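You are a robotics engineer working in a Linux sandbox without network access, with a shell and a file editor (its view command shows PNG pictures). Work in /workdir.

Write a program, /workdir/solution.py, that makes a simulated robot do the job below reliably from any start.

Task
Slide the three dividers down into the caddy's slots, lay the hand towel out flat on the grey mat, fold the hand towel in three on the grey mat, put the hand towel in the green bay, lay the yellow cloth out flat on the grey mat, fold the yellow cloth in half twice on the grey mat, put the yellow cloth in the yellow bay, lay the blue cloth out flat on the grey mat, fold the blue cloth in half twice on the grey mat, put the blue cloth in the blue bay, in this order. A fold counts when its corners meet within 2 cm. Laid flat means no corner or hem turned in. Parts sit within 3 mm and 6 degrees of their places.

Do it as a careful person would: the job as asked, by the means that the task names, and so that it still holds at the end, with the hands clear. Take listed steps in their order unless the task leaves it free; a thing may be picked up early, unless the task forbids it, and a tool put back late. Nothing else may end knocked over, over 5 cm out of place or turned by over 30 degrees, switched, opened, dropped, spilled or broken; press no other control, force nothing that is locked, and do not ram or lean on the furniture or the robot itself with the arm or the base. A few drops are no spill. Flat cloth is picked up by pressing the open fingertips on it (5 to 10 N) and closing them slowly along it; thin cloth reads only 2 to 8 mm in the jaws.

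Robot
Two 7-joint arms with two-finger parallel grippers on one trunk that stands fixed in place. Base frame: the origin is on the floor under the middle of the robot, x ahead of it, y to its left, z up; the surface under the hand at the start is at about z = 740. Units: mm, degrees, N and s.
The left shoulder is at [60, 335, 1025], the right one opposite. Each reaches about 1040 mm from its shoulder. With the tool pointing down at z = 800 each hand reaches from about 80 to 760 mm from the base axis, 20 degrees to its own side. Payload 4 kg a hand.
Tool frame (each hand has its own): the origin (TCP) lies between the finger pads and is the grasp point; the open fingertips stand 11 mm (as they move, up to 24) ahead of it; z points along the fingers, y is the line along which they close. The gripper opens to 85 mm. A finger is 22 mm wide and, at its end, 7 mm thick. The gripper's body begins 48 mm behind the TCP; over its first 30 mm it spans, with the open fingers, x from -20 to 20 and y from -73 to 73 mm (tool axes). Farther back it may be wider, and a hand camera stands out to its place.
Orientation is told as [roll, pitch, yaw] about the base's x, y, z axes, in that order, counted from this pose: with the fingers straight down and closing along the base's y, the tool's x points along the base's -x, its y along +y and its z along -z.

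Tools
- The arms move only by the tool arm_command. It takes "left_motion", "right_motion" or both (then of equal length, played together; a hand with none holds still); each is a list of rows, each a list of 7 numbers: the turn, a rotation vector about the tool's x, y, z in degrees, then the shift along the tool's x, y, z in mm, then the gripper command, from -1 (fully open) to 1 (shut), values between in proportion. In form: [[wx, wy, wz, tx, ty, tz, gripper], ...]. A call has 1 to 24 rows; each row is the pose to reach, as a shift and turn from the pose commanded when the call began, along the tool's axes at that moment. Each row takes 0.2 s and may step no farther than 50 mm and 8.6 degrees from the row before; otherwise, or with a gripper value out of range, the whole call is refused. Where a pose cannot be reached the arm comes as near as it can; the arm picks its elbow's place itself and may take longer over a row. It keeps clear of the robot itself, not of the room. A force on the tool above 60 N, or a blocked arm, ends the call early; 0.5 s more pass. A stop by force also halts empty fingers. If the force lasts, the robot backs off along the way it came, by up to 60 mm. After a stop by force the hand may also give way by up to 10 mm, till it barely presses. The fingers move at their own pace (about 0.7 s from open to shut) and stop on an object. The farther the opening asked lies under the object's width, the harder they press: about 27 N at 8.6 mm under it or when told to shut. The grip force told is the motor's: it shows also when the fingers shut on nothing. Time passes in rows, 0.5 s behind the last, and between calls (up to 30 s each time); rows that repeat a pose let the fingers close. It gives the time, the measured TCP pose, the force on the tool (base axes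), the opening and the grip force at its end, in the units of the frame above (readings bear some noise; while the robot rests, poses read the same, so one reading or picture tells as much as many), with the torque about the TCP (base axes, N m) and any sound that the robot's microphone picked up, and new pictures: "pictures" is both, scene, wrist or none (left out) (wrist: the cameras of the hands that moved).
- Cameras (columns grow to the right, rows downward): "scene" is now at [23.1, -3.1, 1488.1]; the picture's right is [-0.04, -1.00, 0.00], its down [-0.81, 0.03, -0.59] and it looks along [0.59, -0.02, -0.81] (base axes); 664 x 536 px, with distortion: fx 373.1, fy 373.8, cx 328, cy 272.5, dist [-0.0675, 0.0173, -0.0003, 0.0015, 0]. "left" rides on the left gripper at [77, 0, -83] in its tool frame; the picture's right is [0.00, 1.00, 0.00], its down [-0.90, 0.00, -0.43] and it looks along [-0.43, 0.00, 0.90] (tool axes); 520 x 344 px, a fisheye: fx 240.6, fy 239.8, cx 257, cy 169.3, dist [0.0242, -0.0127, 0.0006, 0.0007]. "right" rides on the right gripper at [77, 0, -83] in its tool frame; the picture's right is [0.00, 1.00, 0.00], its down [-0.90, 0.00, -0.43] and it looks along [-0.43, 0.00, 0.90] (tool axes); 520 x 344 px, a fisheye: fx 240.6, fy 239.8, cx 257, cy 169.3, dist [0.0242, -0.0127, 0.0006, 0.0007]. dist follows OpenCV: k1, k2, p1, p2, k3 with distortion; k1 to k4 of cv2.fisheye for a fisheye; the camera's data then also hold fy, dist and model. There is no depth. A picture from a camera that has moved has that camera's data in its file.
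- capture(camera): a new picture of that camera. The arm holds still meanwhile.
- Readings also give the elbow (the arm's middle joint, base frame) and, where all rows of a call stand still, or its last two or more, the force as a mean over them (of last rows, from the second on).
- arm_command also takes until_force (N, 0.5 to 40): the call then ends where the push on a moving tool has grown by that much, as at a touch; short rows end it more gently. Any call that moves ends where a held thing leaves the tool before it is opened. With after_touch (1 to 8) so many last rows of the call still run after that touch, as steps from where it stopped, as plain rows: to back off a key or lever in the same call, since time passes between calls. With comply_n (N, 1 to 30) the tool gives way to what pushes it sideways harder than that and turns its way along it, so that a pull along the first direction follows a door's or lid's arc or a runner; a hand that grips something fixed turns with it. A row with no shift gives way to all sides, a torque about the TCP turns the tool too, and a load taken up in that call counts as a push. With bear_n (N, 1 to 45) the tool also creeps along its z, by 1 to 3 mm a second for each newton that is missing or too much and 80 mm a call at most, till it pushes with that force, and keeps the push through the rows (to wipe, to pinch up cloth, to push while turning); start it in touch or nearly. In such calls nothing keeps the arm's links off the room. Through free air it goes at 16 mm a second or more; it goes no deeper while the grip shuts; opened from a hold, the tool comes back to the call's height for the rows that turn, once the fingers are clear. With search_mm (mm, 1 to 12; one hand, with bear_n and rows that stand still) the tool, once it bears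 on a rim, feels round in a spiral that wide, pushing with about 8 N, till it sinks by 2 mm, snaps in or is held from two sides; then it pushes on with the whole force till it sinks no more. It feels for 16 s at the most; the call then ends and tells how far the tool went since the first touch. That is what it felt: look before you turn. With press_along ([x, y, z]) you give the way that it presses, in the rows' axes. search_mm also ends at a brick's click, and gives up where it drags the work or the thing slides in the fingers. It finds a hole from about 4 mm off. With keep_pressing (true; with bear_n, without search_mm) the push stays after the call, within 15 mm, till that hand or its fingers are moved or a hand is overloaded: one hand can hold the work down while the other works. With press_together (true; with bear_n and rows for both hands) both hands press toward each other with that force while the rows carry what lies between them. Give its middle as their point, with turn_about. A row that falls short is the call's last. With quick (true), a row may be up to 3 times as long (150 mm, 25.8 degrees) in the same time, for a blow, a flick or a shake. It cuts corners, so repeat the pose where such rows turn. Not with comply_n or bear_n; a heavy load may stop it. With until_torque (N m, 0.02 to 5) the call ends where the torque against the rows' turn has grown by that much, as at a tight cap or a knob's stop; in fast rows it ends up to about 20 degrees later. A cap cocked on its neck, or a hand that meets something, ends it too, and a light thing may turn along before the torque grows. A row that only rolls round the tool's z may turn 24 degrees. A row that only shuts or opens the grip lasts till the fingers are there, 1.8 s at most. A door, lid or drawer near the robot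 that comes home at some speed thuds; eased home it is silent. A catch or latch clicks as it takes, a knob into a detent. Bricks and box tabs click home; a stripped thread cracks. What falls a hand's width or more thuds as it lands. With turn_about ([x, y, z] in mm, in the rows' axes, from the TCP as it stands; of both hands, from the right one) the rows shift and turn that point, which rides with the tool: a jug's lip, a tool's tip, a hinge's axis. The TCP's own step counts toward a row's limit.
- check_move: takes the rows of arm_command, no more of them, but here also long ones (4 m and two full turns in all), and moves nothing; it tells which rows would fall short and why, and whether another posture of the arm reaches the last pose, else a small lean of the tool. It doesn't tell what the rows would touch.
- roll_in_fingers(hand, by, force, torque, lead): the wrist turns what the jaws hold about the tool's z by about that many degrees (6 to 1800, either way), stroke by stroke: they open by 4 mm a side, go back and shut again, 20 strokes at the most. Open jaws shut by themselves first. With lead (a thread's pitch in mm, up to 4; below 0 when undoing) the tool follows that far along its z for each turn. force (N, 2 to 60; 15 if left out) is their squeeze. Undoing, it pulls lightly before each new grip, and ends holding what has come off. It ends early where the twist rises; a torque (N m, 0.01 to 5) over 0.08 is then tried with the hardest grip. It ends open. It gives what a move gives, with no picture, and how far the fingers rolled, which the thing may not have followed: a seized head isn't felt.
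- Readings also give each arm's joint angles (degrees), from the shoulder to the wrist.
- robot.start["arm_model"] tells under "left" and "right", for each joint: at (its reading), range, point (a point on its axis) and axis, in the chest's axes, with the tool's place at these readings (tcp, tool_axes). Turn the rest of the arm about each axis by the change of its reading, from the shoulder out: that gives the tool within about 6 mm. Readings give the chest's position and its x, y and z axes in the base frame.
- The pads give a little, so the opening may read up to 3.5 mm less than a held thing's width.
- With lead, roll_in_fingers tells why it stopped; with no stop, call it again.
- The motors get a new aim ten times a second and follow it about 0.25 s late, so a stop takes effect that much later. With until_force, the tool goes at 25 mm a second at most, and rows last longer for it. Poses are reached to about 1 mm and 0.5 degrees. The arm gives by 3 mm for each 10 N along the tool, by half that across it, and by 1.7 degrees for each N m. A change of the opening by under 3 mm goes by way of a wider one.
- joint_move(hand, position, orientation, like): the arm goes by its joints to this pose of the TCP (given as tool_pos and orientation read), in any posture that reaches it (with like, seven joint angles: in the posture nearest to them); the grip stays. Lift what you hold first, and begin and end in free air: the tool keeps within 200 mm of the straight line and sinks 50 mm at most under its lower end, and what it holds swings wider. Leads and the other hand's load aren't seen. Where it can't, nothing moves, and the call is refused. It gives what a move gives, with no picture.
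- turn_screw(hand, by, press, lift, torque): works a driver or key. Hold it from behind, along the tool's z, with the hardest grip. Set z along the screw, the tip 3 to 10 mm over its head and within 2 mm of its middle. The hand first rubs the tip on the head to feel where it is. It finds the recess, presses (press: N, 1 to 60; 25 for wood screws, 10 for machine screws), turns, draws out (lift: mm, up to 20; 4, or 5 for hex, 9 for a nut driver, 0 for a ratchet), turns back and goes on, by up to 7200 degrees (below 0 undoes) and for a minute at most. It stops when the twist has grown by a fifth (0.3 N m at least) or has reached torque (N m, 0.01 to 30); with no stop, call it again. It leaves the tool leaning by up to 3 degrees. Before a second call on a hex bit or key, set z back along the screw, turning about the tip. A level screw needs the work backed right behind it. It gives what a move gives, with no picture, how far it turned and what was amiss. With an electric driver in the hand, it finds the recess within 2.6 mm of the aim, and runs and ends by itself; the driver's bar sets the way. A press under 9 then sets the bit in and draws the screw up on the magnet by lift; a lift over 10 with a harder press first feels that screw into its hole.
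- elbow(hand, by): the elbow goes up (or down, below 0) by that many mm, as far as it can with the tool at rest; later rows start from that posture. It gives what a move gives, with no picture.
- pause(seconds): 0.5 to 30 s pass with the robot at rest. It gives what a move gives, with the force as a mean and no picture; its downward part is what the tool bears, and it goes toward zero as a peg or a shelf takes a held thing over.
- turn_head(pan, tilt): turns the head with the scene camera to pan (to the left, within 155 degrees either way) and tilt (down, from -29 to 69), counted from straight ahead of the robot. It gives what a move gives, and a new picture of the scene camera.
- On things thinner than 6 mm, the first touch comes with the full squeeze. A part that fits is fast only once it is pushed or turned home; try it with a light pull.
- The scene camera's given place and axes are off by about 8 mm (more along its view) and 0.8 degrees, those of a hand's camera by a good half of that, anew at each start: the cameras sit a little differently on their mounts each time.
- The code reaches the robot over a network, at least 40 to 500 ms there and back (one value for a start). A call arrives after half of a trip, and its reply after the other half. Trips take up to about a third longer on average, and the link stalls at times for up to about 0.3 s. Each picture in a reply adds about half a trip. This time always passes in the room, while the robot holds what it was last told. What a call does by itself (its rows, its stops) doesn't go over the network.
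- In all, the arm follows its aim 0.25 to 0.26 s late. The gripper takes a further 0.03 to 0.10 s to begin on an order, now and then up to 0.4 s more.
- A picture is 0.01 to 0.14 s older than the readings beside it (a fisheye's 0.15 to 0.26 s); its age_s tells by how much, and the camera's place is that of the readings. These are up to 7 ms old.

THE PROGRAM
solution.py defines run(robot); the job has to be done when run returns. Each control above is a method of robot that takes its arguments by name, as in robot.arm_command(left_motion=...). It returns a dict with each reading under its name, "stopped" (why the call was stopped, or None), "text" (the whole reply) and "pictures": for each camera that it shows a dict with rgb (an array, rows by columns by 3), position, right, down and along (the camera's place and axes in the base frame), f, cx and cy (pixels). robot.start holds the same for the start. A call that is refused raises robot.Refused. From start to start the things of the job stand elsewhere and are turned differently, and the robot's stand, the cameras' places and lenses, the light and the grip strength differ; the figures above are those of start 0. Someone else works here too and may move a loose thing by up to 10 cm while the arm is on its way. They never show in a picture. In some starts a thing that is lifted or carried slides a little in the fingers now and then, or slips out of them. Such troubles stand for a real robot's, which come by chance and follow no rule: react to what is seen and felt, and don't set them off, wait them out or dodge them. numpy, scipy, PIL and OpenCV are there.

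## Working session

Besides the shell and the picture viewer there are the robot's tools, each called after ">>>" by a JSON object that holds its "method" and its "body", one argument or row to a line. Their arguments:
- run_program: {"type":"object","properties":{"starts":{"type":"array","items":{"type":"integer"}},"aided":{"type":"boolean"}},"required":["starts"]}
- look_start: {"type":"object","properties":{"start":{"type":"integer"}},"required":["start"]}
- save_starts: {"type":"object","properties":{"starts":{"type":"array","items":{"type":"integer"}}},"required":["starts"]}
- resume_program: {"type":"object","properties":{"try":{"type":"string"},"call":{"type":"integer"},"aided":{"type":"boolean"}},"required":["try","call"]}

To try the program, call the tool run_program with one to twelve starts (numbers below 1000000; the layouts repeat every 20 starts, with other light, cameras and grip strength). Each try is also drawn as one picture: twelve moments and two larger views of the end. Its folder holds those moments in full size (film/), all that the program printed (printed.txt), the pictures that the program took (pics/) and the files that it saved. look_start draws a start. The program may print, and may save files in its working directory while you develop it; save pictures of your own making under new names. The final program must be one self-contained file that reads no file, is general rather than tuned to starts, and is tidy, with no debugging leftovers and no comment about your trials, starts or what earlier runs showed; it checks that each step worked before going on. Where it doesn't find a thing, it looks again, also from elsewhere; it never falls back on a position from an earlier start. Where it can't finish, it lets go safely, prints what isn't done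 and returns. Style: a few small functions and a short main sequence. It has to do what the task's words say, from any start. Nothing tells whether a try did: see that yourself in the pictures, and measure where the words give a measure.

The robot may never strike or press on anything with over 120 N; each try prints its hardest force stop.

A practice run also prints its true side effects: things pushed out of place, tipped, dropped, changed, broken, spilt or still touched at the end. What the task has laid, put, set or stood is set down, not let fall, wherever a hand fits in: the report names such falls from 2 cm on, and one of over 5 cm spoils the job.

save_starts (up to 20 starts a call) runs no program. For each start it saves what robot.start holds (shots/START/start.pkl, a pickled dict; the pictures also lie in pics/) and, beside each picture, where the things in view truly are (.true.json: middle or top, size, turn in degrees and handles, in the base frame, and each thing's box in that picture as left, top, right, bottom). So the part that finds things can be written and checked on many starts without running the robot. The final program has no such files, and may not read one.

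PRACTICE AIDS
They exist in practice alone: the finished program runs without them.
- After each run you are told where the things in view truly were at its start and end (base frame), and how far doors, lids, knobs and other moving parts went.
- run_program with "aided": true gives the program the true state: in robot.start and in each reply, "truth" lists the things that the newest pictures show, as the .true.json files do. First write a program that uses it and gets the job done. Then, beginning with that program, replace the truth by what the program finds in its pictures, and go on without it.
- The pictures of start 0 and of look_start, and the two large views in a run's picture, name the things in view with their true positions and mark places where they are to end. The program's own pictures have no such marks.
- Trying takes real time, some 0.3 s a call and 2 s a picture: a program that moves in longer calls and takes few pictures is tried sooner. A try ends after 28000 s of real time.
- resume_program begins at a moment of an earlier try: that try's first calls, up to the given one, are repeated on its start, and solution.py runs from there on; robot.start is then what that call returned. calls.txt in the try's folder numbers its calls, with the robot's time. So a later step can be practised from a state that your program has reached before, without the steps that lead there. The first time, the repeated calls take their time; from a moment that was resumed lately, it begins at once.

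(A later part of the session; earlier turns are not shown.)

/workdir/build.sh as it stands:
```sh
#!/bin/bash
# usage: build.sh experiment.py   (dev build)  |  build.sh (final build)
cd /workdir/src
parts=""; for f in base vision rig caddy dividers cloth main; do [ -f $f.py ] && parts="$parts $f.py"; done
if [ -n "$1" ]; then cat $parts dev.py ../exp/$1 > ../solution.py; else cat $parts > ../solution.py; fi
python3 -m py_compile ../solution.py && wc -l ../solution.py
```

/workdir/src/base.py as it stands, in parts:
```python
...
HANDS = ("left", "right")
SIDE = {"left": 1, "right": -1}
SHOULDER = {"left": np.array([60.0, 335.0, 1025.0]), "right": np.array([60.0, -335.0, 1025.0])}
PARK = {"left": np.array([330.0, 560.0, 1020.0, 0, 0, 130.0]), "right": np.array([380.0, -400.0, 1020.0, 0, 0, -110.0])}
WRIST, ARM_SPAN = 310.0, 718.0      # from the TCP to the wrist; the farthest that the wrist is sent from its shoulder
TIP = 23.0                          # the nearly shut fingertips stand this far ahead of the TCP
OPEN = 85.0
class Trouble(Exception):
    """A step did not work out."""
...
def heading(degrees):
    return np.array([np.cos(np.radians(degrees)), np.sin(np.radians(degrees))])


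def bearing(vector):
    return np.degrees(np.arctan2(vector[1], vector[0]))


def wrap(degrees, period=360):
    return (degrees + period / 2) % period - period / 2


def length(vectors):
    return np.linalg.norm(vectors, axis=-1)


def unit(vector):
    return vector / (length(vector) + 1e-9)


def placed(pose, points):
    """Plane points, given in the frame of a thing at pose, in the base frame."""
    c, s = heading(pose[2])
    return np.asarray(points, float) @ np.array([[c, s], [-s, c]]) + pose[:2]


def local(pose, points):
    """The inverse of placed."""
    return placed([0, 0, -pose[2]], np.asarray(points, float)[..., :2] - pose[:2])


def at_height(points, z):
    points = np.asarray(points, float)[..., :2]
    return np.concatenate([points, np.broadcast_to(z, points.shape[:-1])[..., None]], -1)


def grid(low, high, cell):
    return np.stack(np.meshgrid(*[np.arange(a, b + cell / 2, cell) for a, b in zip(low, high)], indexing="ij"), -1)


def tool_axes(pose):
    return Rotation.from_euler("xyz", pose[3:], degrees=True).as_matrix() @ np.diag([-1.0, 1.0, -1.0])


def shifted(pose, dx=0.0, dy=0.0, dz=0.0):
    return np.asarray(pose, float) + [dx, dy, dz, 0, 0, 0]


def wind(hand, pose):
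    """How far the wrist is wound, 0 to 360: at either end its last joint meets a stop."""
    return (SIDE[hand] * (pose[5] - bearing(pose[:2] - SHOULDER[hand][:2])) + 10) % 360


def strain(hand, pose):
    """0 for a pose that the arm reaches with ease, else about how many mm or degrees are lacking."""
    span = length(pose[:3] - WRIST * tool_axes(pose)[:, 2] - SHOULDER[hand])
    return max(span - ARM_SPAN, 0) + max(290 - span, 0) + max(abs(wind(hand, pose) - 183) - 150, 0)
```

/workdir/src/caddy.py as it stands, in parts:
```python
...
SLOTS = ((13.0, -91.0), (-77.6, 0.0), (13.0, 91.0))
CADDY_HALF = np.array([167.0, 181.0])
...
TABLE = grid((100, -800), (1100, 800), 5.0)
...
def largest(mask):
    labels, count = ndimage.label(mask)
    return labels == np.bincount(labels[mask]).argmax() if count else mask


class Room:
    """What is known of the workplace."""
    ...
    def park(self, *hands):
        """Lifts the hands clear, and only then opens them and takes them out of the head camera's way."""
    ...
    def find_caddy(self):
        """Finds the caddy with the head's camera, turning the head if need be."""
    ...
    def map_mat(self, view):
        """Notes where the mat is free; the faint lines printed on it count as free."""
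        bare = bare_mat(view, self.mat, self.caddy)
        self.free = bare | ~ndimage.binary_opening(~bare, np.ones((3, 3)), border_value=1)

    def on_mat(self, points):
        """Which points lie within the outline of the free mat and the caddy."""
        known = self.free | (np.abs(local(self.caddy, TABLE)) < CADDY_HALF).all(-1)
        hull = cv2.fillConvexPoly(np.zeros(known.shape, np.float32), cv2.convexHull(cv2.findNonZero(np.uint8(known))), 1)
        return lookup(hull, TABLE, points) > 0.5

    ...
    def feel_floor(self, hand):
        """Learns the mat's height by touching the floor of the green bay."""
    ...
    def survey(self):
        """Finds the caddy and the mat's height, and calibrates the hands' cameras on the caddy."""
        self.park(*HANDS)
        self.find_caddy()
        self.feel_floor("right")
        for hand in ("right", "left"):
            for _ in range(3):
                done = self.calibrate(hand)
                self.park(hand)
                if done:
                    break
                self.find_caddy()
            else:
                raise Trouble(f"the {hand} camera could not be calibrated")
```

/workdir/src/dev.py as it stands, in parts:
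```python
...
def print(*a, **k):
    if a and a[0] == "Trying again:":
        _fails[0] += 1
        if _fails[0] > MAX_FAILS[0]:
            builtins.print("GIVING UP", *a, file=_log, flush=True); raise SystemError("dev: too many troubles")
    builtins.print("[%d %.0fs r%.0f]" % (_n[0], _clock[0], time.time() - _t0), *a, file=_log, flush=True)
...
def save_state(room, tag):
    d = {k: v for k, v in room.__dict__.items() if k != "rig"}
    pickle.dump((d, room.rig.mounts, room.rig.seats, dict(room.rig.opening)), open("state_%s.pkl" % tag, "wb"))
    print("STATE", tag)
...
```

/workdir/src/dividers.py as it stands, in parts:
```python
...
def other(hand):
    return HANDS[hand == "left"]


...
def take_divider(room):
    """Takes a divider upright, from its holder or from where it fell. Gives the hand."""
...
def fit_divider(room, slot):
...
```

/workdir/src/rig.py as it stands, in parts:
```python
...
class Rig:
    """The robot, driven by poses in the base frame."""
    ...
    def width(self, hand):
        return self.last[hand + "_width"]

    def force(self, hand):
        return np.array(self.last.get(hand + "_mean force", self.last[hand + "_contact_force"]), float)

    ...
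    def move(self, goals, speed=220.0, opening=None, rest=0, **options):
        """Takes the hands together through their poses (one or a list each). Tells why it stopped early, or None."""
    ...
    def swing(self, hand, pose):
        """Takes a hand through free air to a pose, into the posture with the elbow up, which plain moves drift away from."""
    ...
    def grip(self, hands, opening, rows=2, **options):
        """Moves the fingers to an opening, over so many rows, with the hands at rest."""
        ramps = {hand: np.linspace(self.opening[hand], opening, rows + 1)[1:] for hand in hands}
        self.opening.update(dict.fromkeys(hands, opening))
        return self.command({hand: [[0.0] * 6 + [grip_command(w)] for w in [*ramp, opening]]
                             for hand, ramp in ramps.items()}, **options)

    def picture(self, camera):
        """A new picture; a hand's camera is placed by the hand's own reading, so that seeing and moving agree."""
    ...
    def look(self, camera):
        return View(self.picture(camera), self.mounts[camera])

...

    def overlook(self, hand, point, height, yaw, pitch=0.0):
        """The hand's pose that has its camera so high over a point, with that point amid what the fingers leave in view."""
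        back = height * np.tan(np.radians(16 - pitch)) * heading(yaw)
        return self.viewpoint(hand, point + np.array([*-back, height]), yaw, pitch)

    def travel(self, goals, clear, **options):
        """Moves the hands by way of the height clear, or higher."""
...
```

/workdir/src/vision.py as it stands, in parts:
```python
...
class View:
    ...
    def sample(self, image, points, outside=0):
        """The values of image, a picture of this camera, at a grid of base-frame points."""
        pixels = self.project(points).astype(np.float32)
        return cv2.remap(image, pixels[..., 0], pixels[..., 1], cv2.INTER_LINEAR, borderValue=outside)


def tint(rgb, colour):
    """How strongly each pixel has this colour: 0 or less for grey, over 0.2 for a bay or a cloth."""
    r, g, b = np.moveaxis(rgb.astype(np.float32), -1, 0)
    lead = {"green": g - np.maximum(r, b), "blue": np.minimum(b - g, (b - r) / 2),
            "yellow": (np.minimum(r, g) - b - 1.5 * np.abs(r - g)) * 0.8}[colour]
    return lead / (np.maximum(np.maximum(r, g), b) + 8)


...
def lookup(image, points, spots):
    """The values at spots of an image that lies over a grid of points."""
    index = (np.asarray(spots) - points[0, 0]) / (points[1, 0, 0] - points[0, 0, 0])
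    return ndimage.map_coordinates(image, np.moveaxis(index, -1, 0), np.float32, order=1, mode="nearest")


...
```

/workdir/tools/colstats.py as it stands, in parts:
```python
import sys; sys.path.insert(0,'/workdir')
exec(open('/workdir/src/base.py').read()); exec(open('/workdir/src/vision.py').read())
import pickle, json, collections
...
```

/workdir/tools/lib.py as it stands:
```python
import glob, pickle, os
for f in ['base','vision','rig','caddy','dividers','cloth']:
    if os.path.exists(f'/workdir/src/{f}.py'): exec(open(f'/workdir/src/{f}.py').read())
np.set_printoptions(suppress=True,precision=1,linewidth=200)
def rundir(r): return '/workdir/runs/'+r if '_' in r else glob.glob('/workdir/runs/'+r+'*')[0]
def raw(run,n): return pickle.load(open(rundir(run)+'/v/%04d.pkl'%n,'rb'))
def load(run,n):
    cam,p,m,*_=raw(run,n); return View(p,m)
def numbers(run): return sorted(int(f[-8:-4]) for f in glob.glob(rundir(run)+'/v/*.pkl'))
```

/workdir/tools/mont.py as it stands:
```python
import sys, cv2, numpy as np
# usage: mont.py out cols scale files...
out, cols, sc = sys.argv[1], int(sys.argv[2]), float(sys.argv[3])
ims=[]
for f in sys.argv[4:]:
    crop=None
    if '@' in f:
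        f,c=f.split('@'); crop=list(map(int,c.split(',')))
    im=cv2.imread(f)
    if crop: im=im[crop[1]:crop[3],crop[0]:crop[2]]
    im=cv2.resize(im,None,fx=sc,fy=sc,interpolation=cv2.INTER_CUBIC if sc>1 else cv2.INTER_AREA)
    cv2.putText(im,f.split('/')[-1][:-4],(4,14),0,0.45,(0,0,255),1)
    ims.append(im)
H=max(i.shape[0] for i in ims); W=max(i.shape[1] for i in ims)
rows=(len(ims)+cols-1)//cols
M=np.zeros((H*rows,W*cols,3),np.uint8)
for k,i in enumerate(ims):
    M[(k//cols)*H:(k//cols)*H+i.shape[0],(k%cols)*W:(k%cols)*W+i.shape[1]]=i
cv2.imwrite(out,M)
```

View /workdir/view/m.png

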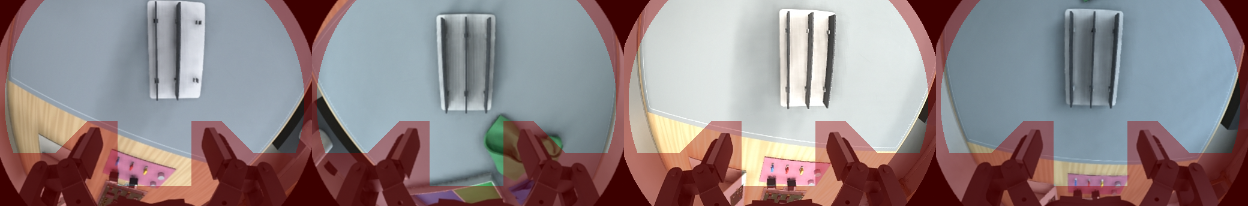

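```bash
cd /workdir; ls runs/003_start0/pics runs/004_start0/pics | head -60 | tr '\n' ' '; cat old/probe3.py | head -70
```

```text
runs/003_start0/pics: 000_left.json 000_left.png 000_right.json 000_right.png 000_scene.json 000_scene.png 001_left.json 001_left.png 001_right.json 001_right.png 001_scene.json 001_scene.png 002_left.json 002_left.png 002_right.json 002_right.png 003_left.json 003_left.png 003_right.json 003_right.png 005_left.json 005_left.png 005_right.json 005_right.png 006_scene.json 006_scene.png  runs/004_start0/pics: 000_left.json 000_left.png 000_right.json 000_right.png 000_scene.json 000_scene.png 001_left.json 001_left.png 001_right.json 001_right.png 002_left.json 002_left.png 004_left.json 004_left.png 006_left.json 006_left.png 006_scene.json 006_scene.png 007_left.json 007_left.png 007_scene.json 007_scene.png 008_left.json 008_left.png 008_scene.json 008_scene.png 009_left.json 009_left.png 009_scene.json 009_scene.png 010_left.json 
import pickle, time
def run(robot):
    R = Rig(robot)
    shots=[]
    def view(h, cam, yaw, z, pitch=0, other=None):
        r=orient(yaw,pitch)
        p=np.array([cam[0],cam[1],0.0])-r[:,0]*77+r[:,2]*83; p[2]=z
        R.move({h:(p,r)})
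        R.move({h:(p,r)},rows=2,pictures="wrist")
        L=R.last
        shots.append((h,L["pictures"][h],{k:v for k,v in L.items() if k.startswith(h)}))
        print(h,yaw,np.round(p-R.pos(h),1),L[h+"_orientation"],L[h+"_joint angles"],L[h+"_elbow"],L["clock"],time.time())
    R.move({"right": ([350, -450, 1020], orient(-30)), "left": ([450, 200, 1000], orient(0))})
    view("left",(420,-130),0,900)
    view("left",(442,-165),80,920)
    view("left",(460,-120),160,880)
    view("left",(455,-150),90,830)
    R.move({"left": ([450, 300, 1000], orient(90))})
    view("right",(420,-165),0,900)
    view("right",(442,-140),-90,920)
    view("right",(470,-165),-179,880)
    view("right",(442,-165),-90,830)
    view("right",(455,-165),0,830)
    view("right",(455,-165),0,765)
    view("right",(445,-165),0,765)
    view("right",(455,-165),0,810)
    view("right",(455,-165),-90,810)
    view("right",(455,-165),-90,770)
    view("right",(455,-165),-90,810)
    view("right",(455,12),-90,810)
    view("right",(455,12),-90,770)
    view("right",(455,0),-90,770)
    view("right",(455,0),-90,820)
    view("right",(280,-165),0,820)
    view("right",(280,-165),0,770)
    pickle.dump(shots,open("shots.pkl","wb"))
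```

```bash
cd /workdir; cat old/probe4.py | head -60; ls runs/005_start0/pics/*.png | xargs -n1 basename | tr '\n' ' '; python3 tools/mont.py view/m.png 4 0.6 $(ls runs/005_start0/pics/*.png | tail -n +4 | head -20)
```

```text
def run(robot):
    R = Rig(robot)
    np.set_printoptions(suppress=True,precision=1,linewidth=200)
    R.move({"right": ([350, -450, 1020], orient(-30)), "left": ([455, -73, 850], orient(90))})
    p0=R.pos("left"); acc=np.zeros(3)
    def step(d,n=1,**k):
        nonlocal acc
        acc=acc+R.rot("left")@np.array(d,float)
        R.last=robot.arm_command(left_motion=[[0,0,0,*d,-1]]*n,**k)
        print(d,R.pos("left")-p0-acc,R.last["left_orientation"])
    for i in range(3): step([0,0,0])
    for i in range(4): step([0.5,0,0])
    for i in range(4): step([0,-0.5,0])
    for i in range(4): step([0,0,5])
    for i in range(3): step([0,0,-5])
    for i in range(2): step([30,0,0]); step([-30,0,0])
    for i in range(2): step([0,0,0],5)
    print(R.last["text"][:900])
000_left.png 000_right.png 000_scene.png 004_left.png 006_left.png 009_left.png 012_left.png 016_right.png 019_right.png 022_right.png 024_right.png 027_right.png 030_right.png 032_right.png 035_right.png 037_right.png 040_right.png 042_right.png 045_right.png 047_right.png 050_right.png 052_right.png 055_right.png 058_right.png 
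```

View /workdir/view/m.png

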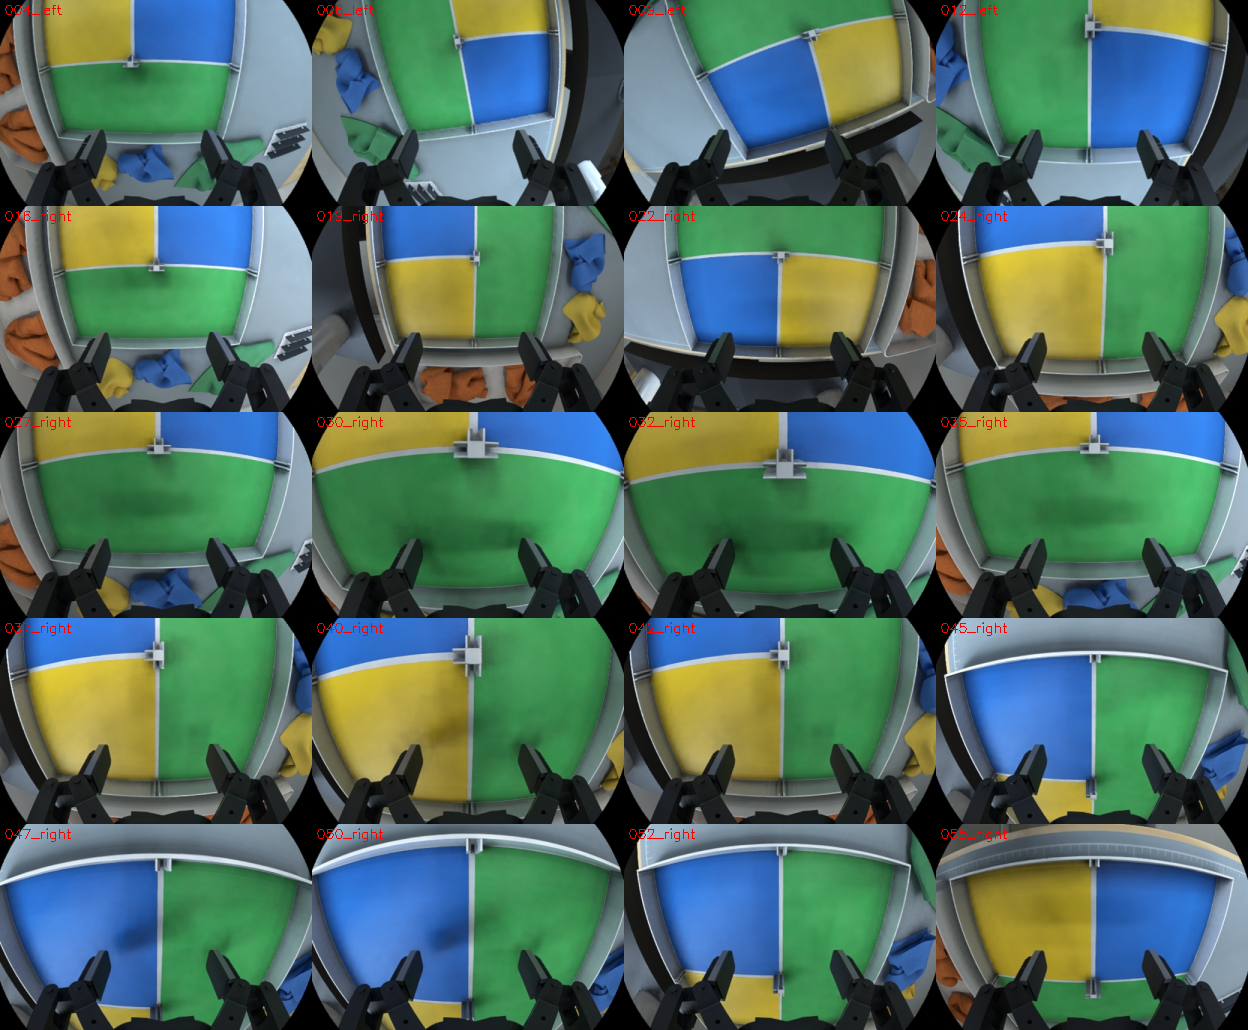

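```bash
cd /workdir; cat runs/004_start0/solution.py | sed -n '/^def run/,$p' | head -60; python3 tools/mont.py view/m.png 4 0.6 $(ls runs/004_start0/pics/*.png | tail -n +4 | head -24)
```

```text
def run(robot):
    R = Rig(robot)
    T=[time.time()]
    def log(tag):
        r=R.last
        print(tag, "real %.1f"%(time.time()-T[0]), "clock", r["clock"], r["stopped"], r["left_tool_pos"], r["left_orientation"], r["left_contact_force"], r["left_width"], r["left_grasp_force"], cloth(r,"hand towel"), flush=True); T[0]=time.time()
    R.move({"right": ([400, -250, 1000], orient(0)), "left": ([686, 190, 800], orient(0), 0.0)}, pictures="wrist"); log("over")
    R.move({"left": ([686, 190, 750], None)}, step=10, until_force=5, pictures="wrist"); log("touch")
    p=R.pos("left"); r=R.rot("left")
    R.send({"left": [(p, r, g) for g in np.linspace(0.1,1,10)]+[(p,r,1)]*2}, bear_n=7, pictures="wrist"); log("pinch")
    print(R.last["text"])
    R.move({"left": ([686, 190, 850], None)}, step=20, pictures="both"); log("lift")
    R.move({"left": ([600, 190, 1230], None)}, step=30, pictures="both"); log("lift")
    R.move({"left": ([560, 200, 1230], None)}, rows=10, pictures="both"); log("lift")
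    R.move({"left": ([450, 100, 1180], None)}, rows=10, pictures="both"); log("lift")
    R.move({"left": ([450, 520, 790], None)}, step=25, pictures="both"); log("lay")
    R.move({"left": (None, None, 0)}, rows=4); log("open")
    R.move({"left": ([450, 350, 1000], orient(0))}, rows=4, pictures="both"); log("up")
```

View /workdir/view/m.png

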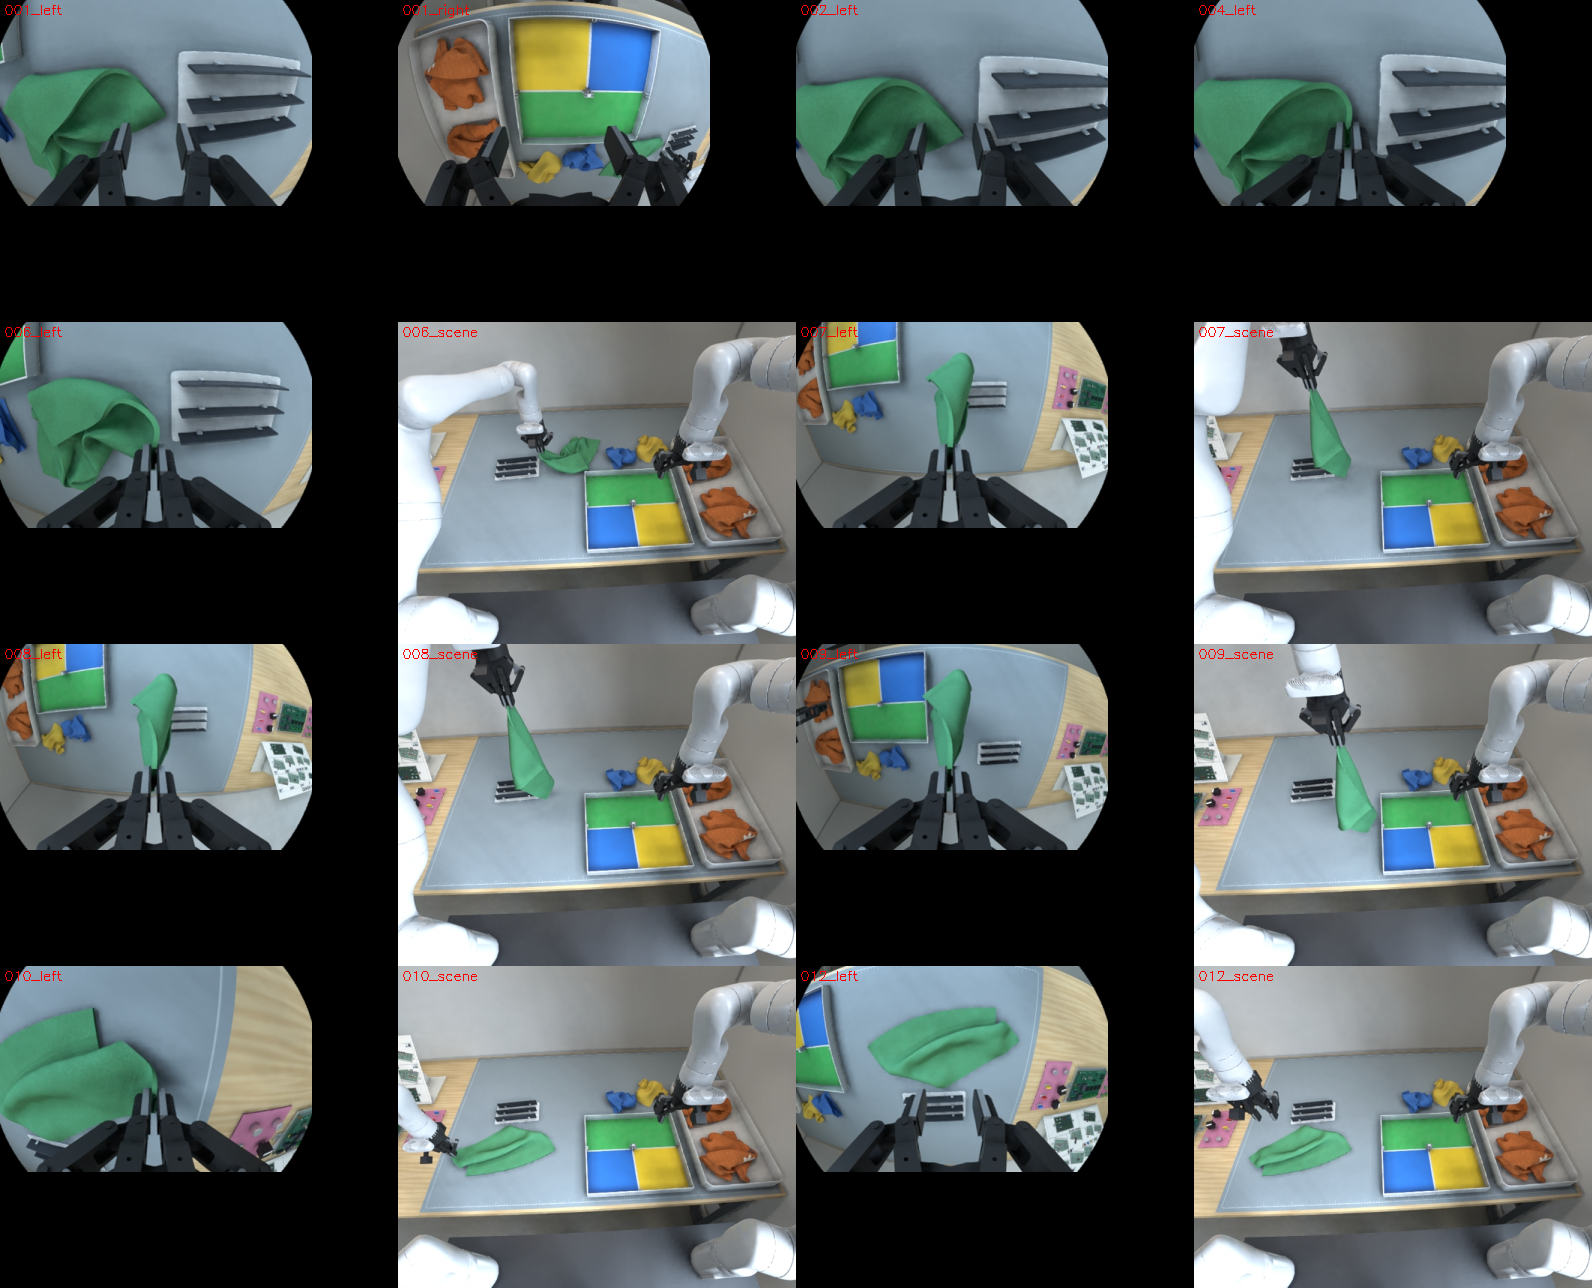

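```bash
cd /workdir; python3 - <<'E'
import cv2,numpy as np
a=cv2.imread('runs/004_start0/pics/012_left.png')[40:220,100:400]; b=cv2.imread('runs/004_start0/pics/010_left.png')[60:300,0:300]
a=cv2.resize(a,None,fx=2.67,fy=2.67,interpolation=cv2.INTER_CUBIC); b=cv2.resize(b,None,fx=2,fy=2,interpolation=cv2.INTER_CUBIC)
cv2.imwrite('view/m.png',np.hstack([a[:480],b]))
E
grep -E "lay|open|up " runs/004_start0/printed.txt | cut -c1-400
```

```text
lay real 10.6 clock 34.8 None [450.6, 519.4, 789.6] [-0.9, -1.8, 0.1] [0.3, 0.4, 0.3] 5.0 3.2 ([[373.0, 463.0, 743.0], [469.0, 133.0, 748.0], [545.0, 195.0, 743.0], [475.0, 518.0, 763.0]], 776.0)
open real 2.7 clock 37.2 None [450.1, 519.2, 789.7] [-0.8, -1.8, 0.1] [0.2, 0.0, 0.5] 43.3 0.1 ([[373.0, 463.0, 743.0], [469.0, 133.0, 748.0], [592.0, 329.0, 743.0], [453.0, 537.0, 743.0]], 770.0)
up real 2.6 clock 39.5 None [449.5, 350.3, 1000.4] [0.4, -0.2, 0.2] [0.2, -0.2, 0.2] 43.3 0.1 ([[373.0, 463.0, 743.0], [469.0, 133.0, 748.0], [592.0, 329.0, 743.0], [453.0, 537.0, 743.0]], 770.0)
```

View /workdir/view/m.png

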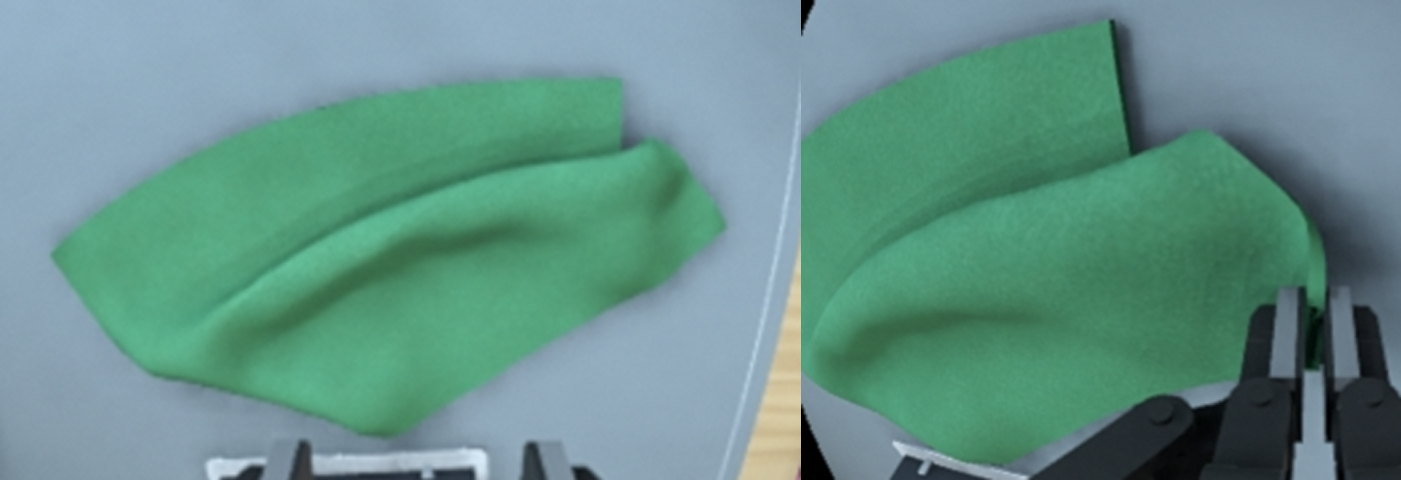

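```bash
cd /workdir; python3 - <<'E'
import pickle
st=pickle.load(open('shots/0/start.pkl','rb'))
m=st['arm_model']['left']
for j in m['joints'] if 'joints' in m else m: print(j if 'joints' in m else (j,m[j]))
print({k:v for k,v in m.items() if k!='joints'})
E
cat > src/cloth.py <<'E'


# ---------------------------------------------------------------- seeing cloth

SIZES = {"green": (345.0, 300.0), "yellow": (300.0, 300.0), "blue": (280.0, 280.0)}
Corner = namedtuple("Corner", "tip outward score at")


class Outline:
    """A cloth's outline on the mat, counter-clockwise in steps of 1 mm, with what look like its corners."""

    def __init__(self, mask, points):
        self.mask, self.grid = mask, points
        cell = points[1, 0, 0] - points[0, 0, 0]
        rim = max(cv2.findContours(np.uint8(mask), cv2.RETR_EXTERNAL, cv2.CHAIN_APPROX_NONE)[0], key=len)[:, 0, ::-1]
        rim = ndimage.gaussian_filter1d(points[0, 0] + cell * rim, 1.2, axis=0, mode="wrap")
        rim = np.vstack([rim, rim[:1]])
        rim = rim if cv2.contourArea(np.float32(rim), True) > 0 else rim[::-1]
        run = np.concatenate([[0], length(np.diff(rim, axis=0)).cumsum()])
        self.rim = np.column_stack([np.interp(np.arange(run[-1]), run, column) for column in rim.T])
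        self.area = mask.sum() * cell ** 2
        self.middle = points[mask].mean(0)
        turns = wrap(bearing((np.roll(self.rim, -18, 0) - self.rim).T) - bearing((self.rim - np.roll(self.rim, 18, 0)).T))
        peaks = np.flatnonzero((turns == ndimage.maximum_filter1d(turns, 31, mode="wrap")) & (turns > 35))
        self.corners = sorted((self.corner(at) for at in peaks), key=lambda corner: -corner.score)

    def stretch(self, first, last):
        return self.rim.take(range(first, last), 0, mode="wrap")

    def corner(self, at):
        """A cloth's own corner is sharp and square, with straight edges; a fold's is seldom all of that."""
        arms = [self.stretch(at - 34, at - 4)[::-1], self.stretch(at + 5, at + 35)]
        ways = [unit(arm[15:].mean(0) - arm[:15].mean(0)) for arm in arms]
        normals = np.array([(-way[1], way[0]) for way in ways])
        bent = max(np.std(arm @ normal) for arm, normal in zip(arms, normals))
        tip = np.linalg.lstsq(normals, [arm.mean(0) @ normal for arm, normal in zip(arms, normals)], rcond=None)[0]
        blunt = length(self.stretch(at - 10, at + 10) - tip).min()
        angle = np.degrees(np.arccos(np.clip(ways[0] @ ways[1], -1, 1)))
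        score = np.exp(-((angle - 90) / 16) ** 2 - (bent / 0.9) ** 2 - (max(blunt - 2, 0) / 2.5) ** 2)
        return Corner(tip if blunt < 4 else self.rim[at], bearing(-ways[0] - ways[1]), score, at)


def cloth_mask(room, view, colour, points, height=3.0):
    """Which points of a grid show the cloth of this colour, outside the caddy."""
    strength = view.sample(tint(view.rgb, colour) * view.clear, at_height(points, room.mat + height))
    outside = (np.abs(local(room.caddy, points)) > CADDY_HALF + 4).any(-1) & room.on_mat(points, 40)
    core = largest(ndimage.binary_opening((strength > 0.2) & outside, iterations=2))
    if not core.any():
        return core
    around = ndimage.binary_dilation(core, iterations=8)
    level = (np.median(strength[core]) + np.median(strength[around & ~core])) / 2
    return ndimage.binary_fill_holes(largest((strength > level) & around & outside))


def spot_cloth(room, colour):
    """A cloth's outline as the head's camera sees it, with the hands out of the way."""
    room.park(*HANDS)
    for turn in (None, (25, 50), (-25, 50), (0, 55)):
        if turn:
            room.rig.last = room.rig.robot.turn_head(pan=turn[0], tilt=turn[1])
        view = room.rig.look("scene")
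        mask = cloth_mask(room, view, colour, TABLE, 8)
        if mask.sum() > 100:
            room.map_mat(view)
            return Outline(mask, TABLE)
    raise Trouble(f"the {colour} cloth is not to be seen")


def view_cloth(room, colour):
    """A cloth's outline as a hand's camera sees it from above."""
    rig, outline = room.rig, spot_cloth(room, colour)
    hand = min(HANDS, key=lambda h: length(outline.middle - SHOULDER[h][:2]))
    for margin in (30, 60, 90):
        poses = []
        for yaw in range(0, 360, 15):
            low, high = np.percentile(local([0, 0, yaw], outline.rim), (0, 100), axis=0)
            middle, half = placed([0, 0, yaw], (low + high) / 2), (high - low) / 2 + margin
            for pitch in (0, 10, 20):
                poses.append(rig.overlook(hand, at_height(middle, room.mat), max(2.25 * half[0], 1.3 * half[1], 230), yaw, pitch, 9))
        pose = min(poses, key=lambda p: 10 * strain(hand, p) + p[2] + 2 * abs(p[4] - 10) + 0.2 * abs(wind(hand, p) - 150))
        rig.swing(hand, pose)
        rig.move({hand: pose}, rest=1)
        view, points = rig.look(hand), grid(outline.middle - 330, outline.middle + 330, 1.0)
        mask = cloth_mask(room, view, colour, points)
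        if mask.sum() < 2000:
            outline = spot_cloth(room, colour)
            continue
        outline = Outline(mask, points)
        outline.view = view
        if view.sample(cv2.erode(view.clear, np.ones((7, 7)), borderValue=0), at_height(outline.rim, room.mat + 3)[None]).min() > 0.5:
            break
    return outline


# ---------------------------------------------------------------- handling cloth

def reach(hand, point, yaw, rolls=(0,), pitches=range(-20, 41, 5)):
    """The most upright pose in which a hand gets its fingertips to a point."""
    poses = [np.array([*point, roll, pitch, yaw], float) for roll in rolls for pitch in pitches]
    for pose in poses:
        pose[:3] -= TIP * tool_axes(pose)[:, 2]
    return min(poses, key=lambda pose: 5 * strain(hand, pose) + length(pose[3:5]))


def aloft(hand, point, yaw):
    """As reach, for a hand that may lean any way."""
    return reach(hand, point, yaw, range(-40, 41, 8), range(-24, 49, 8))


def pinch(room, grips, opening=42.0):
    """Presses the hands' open fingertips down at these poses and shuts them slowly. Gives the widths held."""
    rig = room.rig
    rig.travel({hand: shifted(pose, dz=45) for hand, pose in grips.items()}, room.mat + 120, opening=opening)
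    for hand, pose in grips.items():
        rig.move({hand: shifted(pose, dz=-8)}, speed=25, until_force=4)
    print("touch", {h: (rig.pose(h) - p, rig.force(h)) for h, p in grips.items()})
    rig.grip(grips, 0, rows=10, bear_n=7)
    rig.move({hand: shifted(rig.pose(hand), dz=25) for hand in grips}, speed=60, rest=1)
    print("pinched", {h: (rig.width(h), rig.last[h + "_grasp_force"]) for h in grips})
    return [rig.width(hand) for hand in grips]


def release(room, hands, opening=30):
    rig = room.rig
    rig.grip(hands, opening, rows=3)
    rig.move({hand: shifted(rig.pose(hand), dz=60) for hand in hands}, speed=120)
E
python3 - <<'E'
p='/workdir/src/base.py'; s=open(p).read()
s=s.replace('import cv2\n','from collections import namedtuple\n\nimport cv2\n',1); open(p,'w').write(s)
p='/workdir/src/caddy.py'; s=open(p).read()
s=s.replace('''    def on_mat(self, points):
        """Which points lie within the outline of the free mat and the caddy."""''','''    def on_mat(self, points, margin=0):
        """Which points lie within the outline of the free mat and the caddy, or a margin beyond it."""''').replace('''        return lookup(hull, TABLE, points) > 0.5''','''        return lookup(np.float32(5 * ndimage.distance_transform_edt(hull == 0) <= margin), TABLE, points) > 0.5''')
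s=s.replace('''        self.find_caddy()
        self.feel_floor("right")''','''        self.find_caddy()
        self.map_mat(self.rig.look("scene"))
        self.feel_floor("right")''')
open(p,'w').write(s)
p='/workdir/src/rig.py'; s=open(p).read()
s=s.replace("height, yaw, pitch=0.0):\n        \"\"\"The hand's pose that has its camera so high over a point, with that point amid what the fingers leave in view.","height, yaw, pitch=0.0, aim=16.0):\n        \"\"\"The hand's pose that has its camera so high over a point, which it sees aim degrees off the fingers' line.").replace("np.radians(16 - pitch)","np.radians(aim - pitch)")
open(p,'w').write(s)
p='/workdir/src/dev.py'; s=open(p).read()
s=s.replace("def run(robot):",'''START = int(os.getcwd().split("start")[-1].split("_")[0]) if "start" in os.getcwd() else 0
os.makedirs("o", exist_ok=True)
def draw(outline, tag, marks=()):
    v, pts = outline.view, outline.grid
    im = np.ascontiguousarray(v.sample(v.rgb, at_height(pts, 744))[::-1, ::-1, ::-1])
    px = lambda p: tuple(int(x) for x in (pts[-1, -1] - p)[::-1])
    for c in outline.corners:
        if c.score > 0.02:
            cv2.line(im, px(c.tip + 6 * heading(c.outward)), px(c.tip + 22 * heading(c.outward)), (0, 0, 255), 2)
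            cv2.putText(im, "%d" % (100 * c.score), px(c.tip + 38 * heading(c.outward) + (-6, 12)), 0, 0.7, (0, 0, 0), 2)
    for m in marks:
        cv2.circle(im, px(np.asarray(m)[:2]), 14, (255, 0, 255), 2)
    cv2.putText(im, "%d:%d %s" % (START, _n[0], tag), (70, 95), 0, 0.9, (255, 255, 255), 2)
    cv2.imwrite("o/%04d.png" % _n[0], im[60:-60, 60:-60])
def run(robot):''')
open(p,'w').write(s)
E
cat > exp/e1.py <<'E'
def drop_test(room):
    rig = room.rig; rng = np.random.default_rng(START); MAX_FAILS[0] = 4
    for i, slot in enumerate(SLOTS):
        if i == 1:
            room.park(*HANDS)
            hand = take_divider(room)
            now = rig.pose(hand); goal = np.array([420, 120, now[2], 0, 15, 180.0]); t = {0: 0.9, 1: 0.5, 2: 0.12}[START % 3]
            goal[5] = now[5] + wrap(goal[5] - now[5])
            rig.move({hand: now + t * (goal - now)})
            rig.grip([hand], 40, rows=1); print("DROPPED at", rig.pose(hand))
        fit_divider(room, slot)
    room.park(*HANDS)

def corner_grip(room, hand, c, inset=14):
    return [reach(hand, at_height(c.tip - inset * heading(c.outward), room.mat), c.outward + k) for k in (90, -90)]

def cost(hand, p): return 5 * strain(hand, p) + length(p[3:5]) + 0.05 * abs(wind(hand, p) - 180)

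def single(room, colour, outline, c):
    rig = room.rig
    hand, pose = min(((h, p) for h in HANDS for p in corner_grip(room, h, c)), key=lambda hp: cost(*hp) + 10 * (hp[0] == "right"))
    room.park(other(hand))
    pinch(room, {hand: pose}); rig.picture(hand)
    hang = np.hypot(*SIZES[colour]) + 10
    S, E = ((430, 70), (430, 530)) if hand == "left" else ((590, 90), (290, 400))
    way = bearing(np.subtract(E, S))
    end = min((aloft(hand, at_height(E, room.mat + 12), way + k) for k in (90, -90)), key=lambda p: cost(hand, p))
    up = aloft(hand, at_height(rig.pose(hand)[:2] * 0.8 + 0.2 * np.array(S), room.mat + hang * 0.8), rig.pose(hand)[5])
    print("stop", rig.move({hand: [up, aloft(hand, at_height(S, room.mat + hang + 30), end[5])]}, rest=4), rig.width(hand))
    rig.picture("scene")
    print("stop", rig.move({hand: [aloft(hand, at_height(S, room.mat + hang - 10), end[5]), end]}, speed=180), rig.width(hand))
    release(room, [hand])

def double(room, colour, outline, a, b):
    rig = room.rig
    if (a.tip - b.tip) @ [0.4, 1] < 0: a, b = b, a
    turn = wrap(90 - bearing(a.tip - b.tip))
    grips, yaws = {}, {}
    for hand, c, y in (("left", a, 400), ("right", b, 70)):
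        opts = []
        for p in corner_grip(room, hand, c):
            final = p[5] + turn + wrap(90 - p[5] - turn, 180)
            q = np.array([430, y, 900, 0, 0, final])
            opts.append((cost(hand, p) + cost(hand, q), p, final))
        _, grips[hand], yaws[hand] = min(opts, key=lambda o: o[0])
    room.park("left", "right")
    pinch(room, grips); rig.picture("left"); rig.picture("right")
    d = length(rig.pose("left")[:2] - rig.pose("right")[:2])
    def both(x, z, d): return {h: aloft(h, (x, 235 + SIDE[h] * d / 2, room.mat + z), yaws[h]) for h in HANDS}
    top = max(SIZES[colour]) + 30
    rig.move({h: shifted(rig.pose(h), dz=120) for h in HANDS})
    print("stop", rig.move(both(520, top, min(d, 240) * 0.9), rest=2))
    rig.picture("scene")
    goal = both(520, top, np.hypot(*SIZES[colour]))
    print("stop", rig.move(goal, speed=25, until_force=2.0))
    tips = {h: rig.pose(h)[:3] + TIP * tool_axes(rig.pose(h))[:, 2] for h in HANDS}
    d = length(tips["left"] - tips["right"])
    print("taut", d, {h: (rig.force(h), rig.width(h)) for h in HANDS})
    rig.picture("scene")
    d -= 8
    path = [both(600, top, d), both(590, top - 50, d), both(275, 14, d)]
    print("stop", rig.move({h: [p[h] for p in path] for h in HANDS}, speed=160), {h: (rig.pose(h) - path[-1][h], rig.width(h)) for h in HANDS})
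    rig.picture("left"); rig.picture("right")
    release(room, HANDS)

def dev(robot):
    room = Room(Rig(robot)); rig = room.rig
    room.survey()
    save_state(room, "survey")
    if START < 200: return drop_test(room)
    colour = ["green", "yellow", "blue"][START % 3]
    for k in range(6):
        outline = view_cloth(room, colour)
        good = [c for c in outline.corners if c.score > 0.3]
        pairs = [(a, b) for i, a in enumerate(good) for b in good[:i] if 170 < length(a.tip - b.tip) < max(SIZES[colour]) + 20]
        print("outline", k, outline.area, cv2.minAreaRect(np.float32(outline.rim)), [(c.tip, round(c.score, 2)) for c in good])
        if k == 5: draw(outline, "end"); break
        if k > 0 and pairs:
            a, b = max(pairs, key=lambda p: p[0].score * p[1].score * abs(unit(p[0].tip - p[1].tip) @ [0.4, 1]))
            draw(outline, "two", [a.tip, b.tip]); double(room, colour, outline, a, b)
        else:
            c = max(outline.corners, key=lambda c: (c.score + 0.05) * (1 if k == 0 else 2 - (c.tip[1] - 50) / 500))
            draw(outline, "one", [c.tip]); single(room, colour, outline, c)
E
./build.sh e1.py; python3 - <<'E'
exec(open('/workdir/tools/lib.py').read())
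room=Room(None); room.__dict__.update(pickle.load(open('/workdir/runs/009_start104/state_survey.pkl','rb'))[0])
n=[k for k in numbers('009_start104') if k>30][0]; v=load('009_start104',n); room.map_mat(v)
for c in SIZES:
    o=Outline(cloth_mask(room,v,c,TABLE,8),TABLE); print(c,o.area,o.middle,[(k.tip,round(k.score,2)) for k in o.corners])
print(reach('right',(753,-295,741),-90),aloft('right',(590,90,1200),-90),reach('left',(275,400,750),90))
E
```

```text
('at', [-2.32, 28.87, -34.91, 78.32, 16.41, 77.83, 147.33])
('range', [[-175.0, 175.0], [-126.0, 126.0], [-175.0, 175.0], [2.0, 145.0], [-175.0, 175.0], [-117.0, 117.0], [-175.0, 175.0]])
('point', [[60.0, 330.0, -128.4], [59.8, 335.4, 0.0], [161.0, 345.9, 184.2], [259.5, 344.6, 370.2], [428.1, 229.3, 328.2], [515.2, 173.3, 305.9], [515.1, 173.1, 138.4]])
('axis', [[0.0, 0.0, -1.0], [-0.0405, 0.9992, 0.0], [0.4824, 0.0196, 0.8757], [0.4675, 0.8397, -0.2763], [0.8231, -0.5275, -0.2104], [0.5396, 0.8419, -0.0001], [0.0003, -0.0004, -1.0]])
('slides', [False, False, False, False, False, False, False])
('tcp', [515.2, 173.0, -3.6])
('tool_axes', [[-1.0, -0.0003, -0.0003], [-0.0003, 1.0, -0.0004], [0.0003, -0.0004, -1.0]])
{'at': [-2.32, 28.87, -34.91, 78.32, 16.41, 77.83, 147.33], 'range': [[-175.0, 175.0], [-126.0, 126.0], [-175.0, 175.0], [2.0, 145.0], [-175.0, 175.0], [-117.0, 117.0], [-175.0, 175.0]], 'point': [[60.0, 330.0, -128.4], [59.8, 335.4, 0.0], [161.0, 345.9, 184.2], [259.5, 344.6, 370.2], [428.1, 229.3, 328.2], [515.2, 173.3, 305.9], [515.1, 173.1, 138.4]], 'axis': [[0.0, 0.0, -1.0], [-0.0405, 0.9992, 0.0], [0.4824, 0.0196, 0.8757], [0.4675, 0.8397, -0.2763], [0.8231, -0.5275, -0.2104], [0.5396, 0.8419, -0.0001], [0.0003, -0.0004, -1.0]], 'slides': [False, False, False, False, False, False, False], 'tcp': [515.2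, 173.0, -3.6], 'tool_axes': [[-1.0, -0.0003, -0.0003], [-0.0003, 1.0, -0.0004], [0.0003, -0.0004, -1.0]]}
1081 ../solution.py
green 34300.0 [729.7  59.7] [(array([684.4, 198.9]), np.float64(0.42)), (array([812.5, -52.9]), np.float64(0.34)), (array([843.2,  68.7]), np.float64(0.04))]
yellow 18200.0 [ 751.4 -290.4] [(array([ 713.5, -367.4]), np.float64(0.18)), (array([ 837.6, -275.5]), np.float64(0.02)), (array([ 660.8, -265.3]), np.float64(0.01)), (array([ 805.4, -353.3]), np.float64(0.0)), (array([ 741.3, -373.9]), np.float64(0.0))]
blue 12925.0 [ 703.  -145.8] [(array([749.1, -85. ]), np.float64(0.01)), (array([ 727.9, -214.2]), np.float64(0.01)), (array([ 632.7, -116. ]), np.float64(0.0)), (array([ 762.5, -101.4]), np.float64(0.0))]
[ 753. -295.  764.    0.    0.  -90.] [ 583.7   81.  1220.2   16.    24.   -90. ] [275.  409.7 770.8   0.   25.   90. ]
```

```bash
cd /workdir; python3 - <<'E'
p='/workdir/src/base.py'; s=open(p).read()
a=s.index('def strain')
s=s[:a]+'''def strain(hand, pose):
    """0 for a pose that the arm reaches with ease and its elbow up, else about how many mm or degrees are lacking."""
    fingers = tool_axes(pose)[:, 2]
    arm = pose[:3] - WRIST * fingers - SHOULDER[hand]
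    span = length(arm)
    cosine = (span ** 2 + FOREARM ** 2 - UPPER_ARM ** 2) / (2 * span * FOREARM)
    slope = np.arcsin(arm[2] / span) - np.arccos(np.clip(cosine, -1, 1))
    bend = np.degrees(np.arccos(np.clip(fingers @ [*np.cos(slope) * unit(arm[:2]), np.sin(slope)], -1, 1)))
    return max(span - ARM_SPAN, 0) + max(275 - span, 0) + max(abs(wind(hand, pose) - 183) - 150, 0) + max(bend - 108, 0)
'''
s=s.replace('''WRIST, ARM_SPAN = 310.0, 718.0      # from the TCP to the wrist; the farthest that the wrist is sent from its shoulder
''','''UPPER_ARM, FOREARM, WRIST = 421.0, 314.0, 310.0
ARM_SPAN = 718.0                    # the farthest that a wrist is sent from its shoulder
''')
s=s.replace('''    return Rotation.from_euler("xyz", pose[3:], degrees=True).as_matrix() @ np.diag([-1.0, 1.0, -1.0])
''','''    (cr, cp, cy), (sr, sp, sy) = heading(np.asarray(pose[3:], float))
    return np.array([[-cy * cp, cy * sp * sr - sy * cr, -cy * sp * cr - sy * sr],
                     [-sy * cp, sy * sp * sr + cy * cr, -sy * sp * cr + cy * sr],
                     [sp, cp * sr, -cp * cr]])
''')
open(p,'w').write(s)
exec(open('/workdir/tools/lib.py').read())
q=np.array([1,2,3,11,-23,130.]); print(np.abs(tool_axes(q)-Rotation.from_euler("xyz", q[3:], degrees=True).as_matrix() @ np.diag([-1.0, 1.0, -1.0])).max())
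print(aloft('left',(430,70,1230),90),aloft('right',(590,90,1230),-90))
E
./build.sh e1.py
```

```text
1.1102230246251565e-16
[ 426.8   73.2 1252.6   -8.     8.    90. ] [ 577.8   87.3 1249.3   32.     8.   -90. ]
1090 ../solution.py
```

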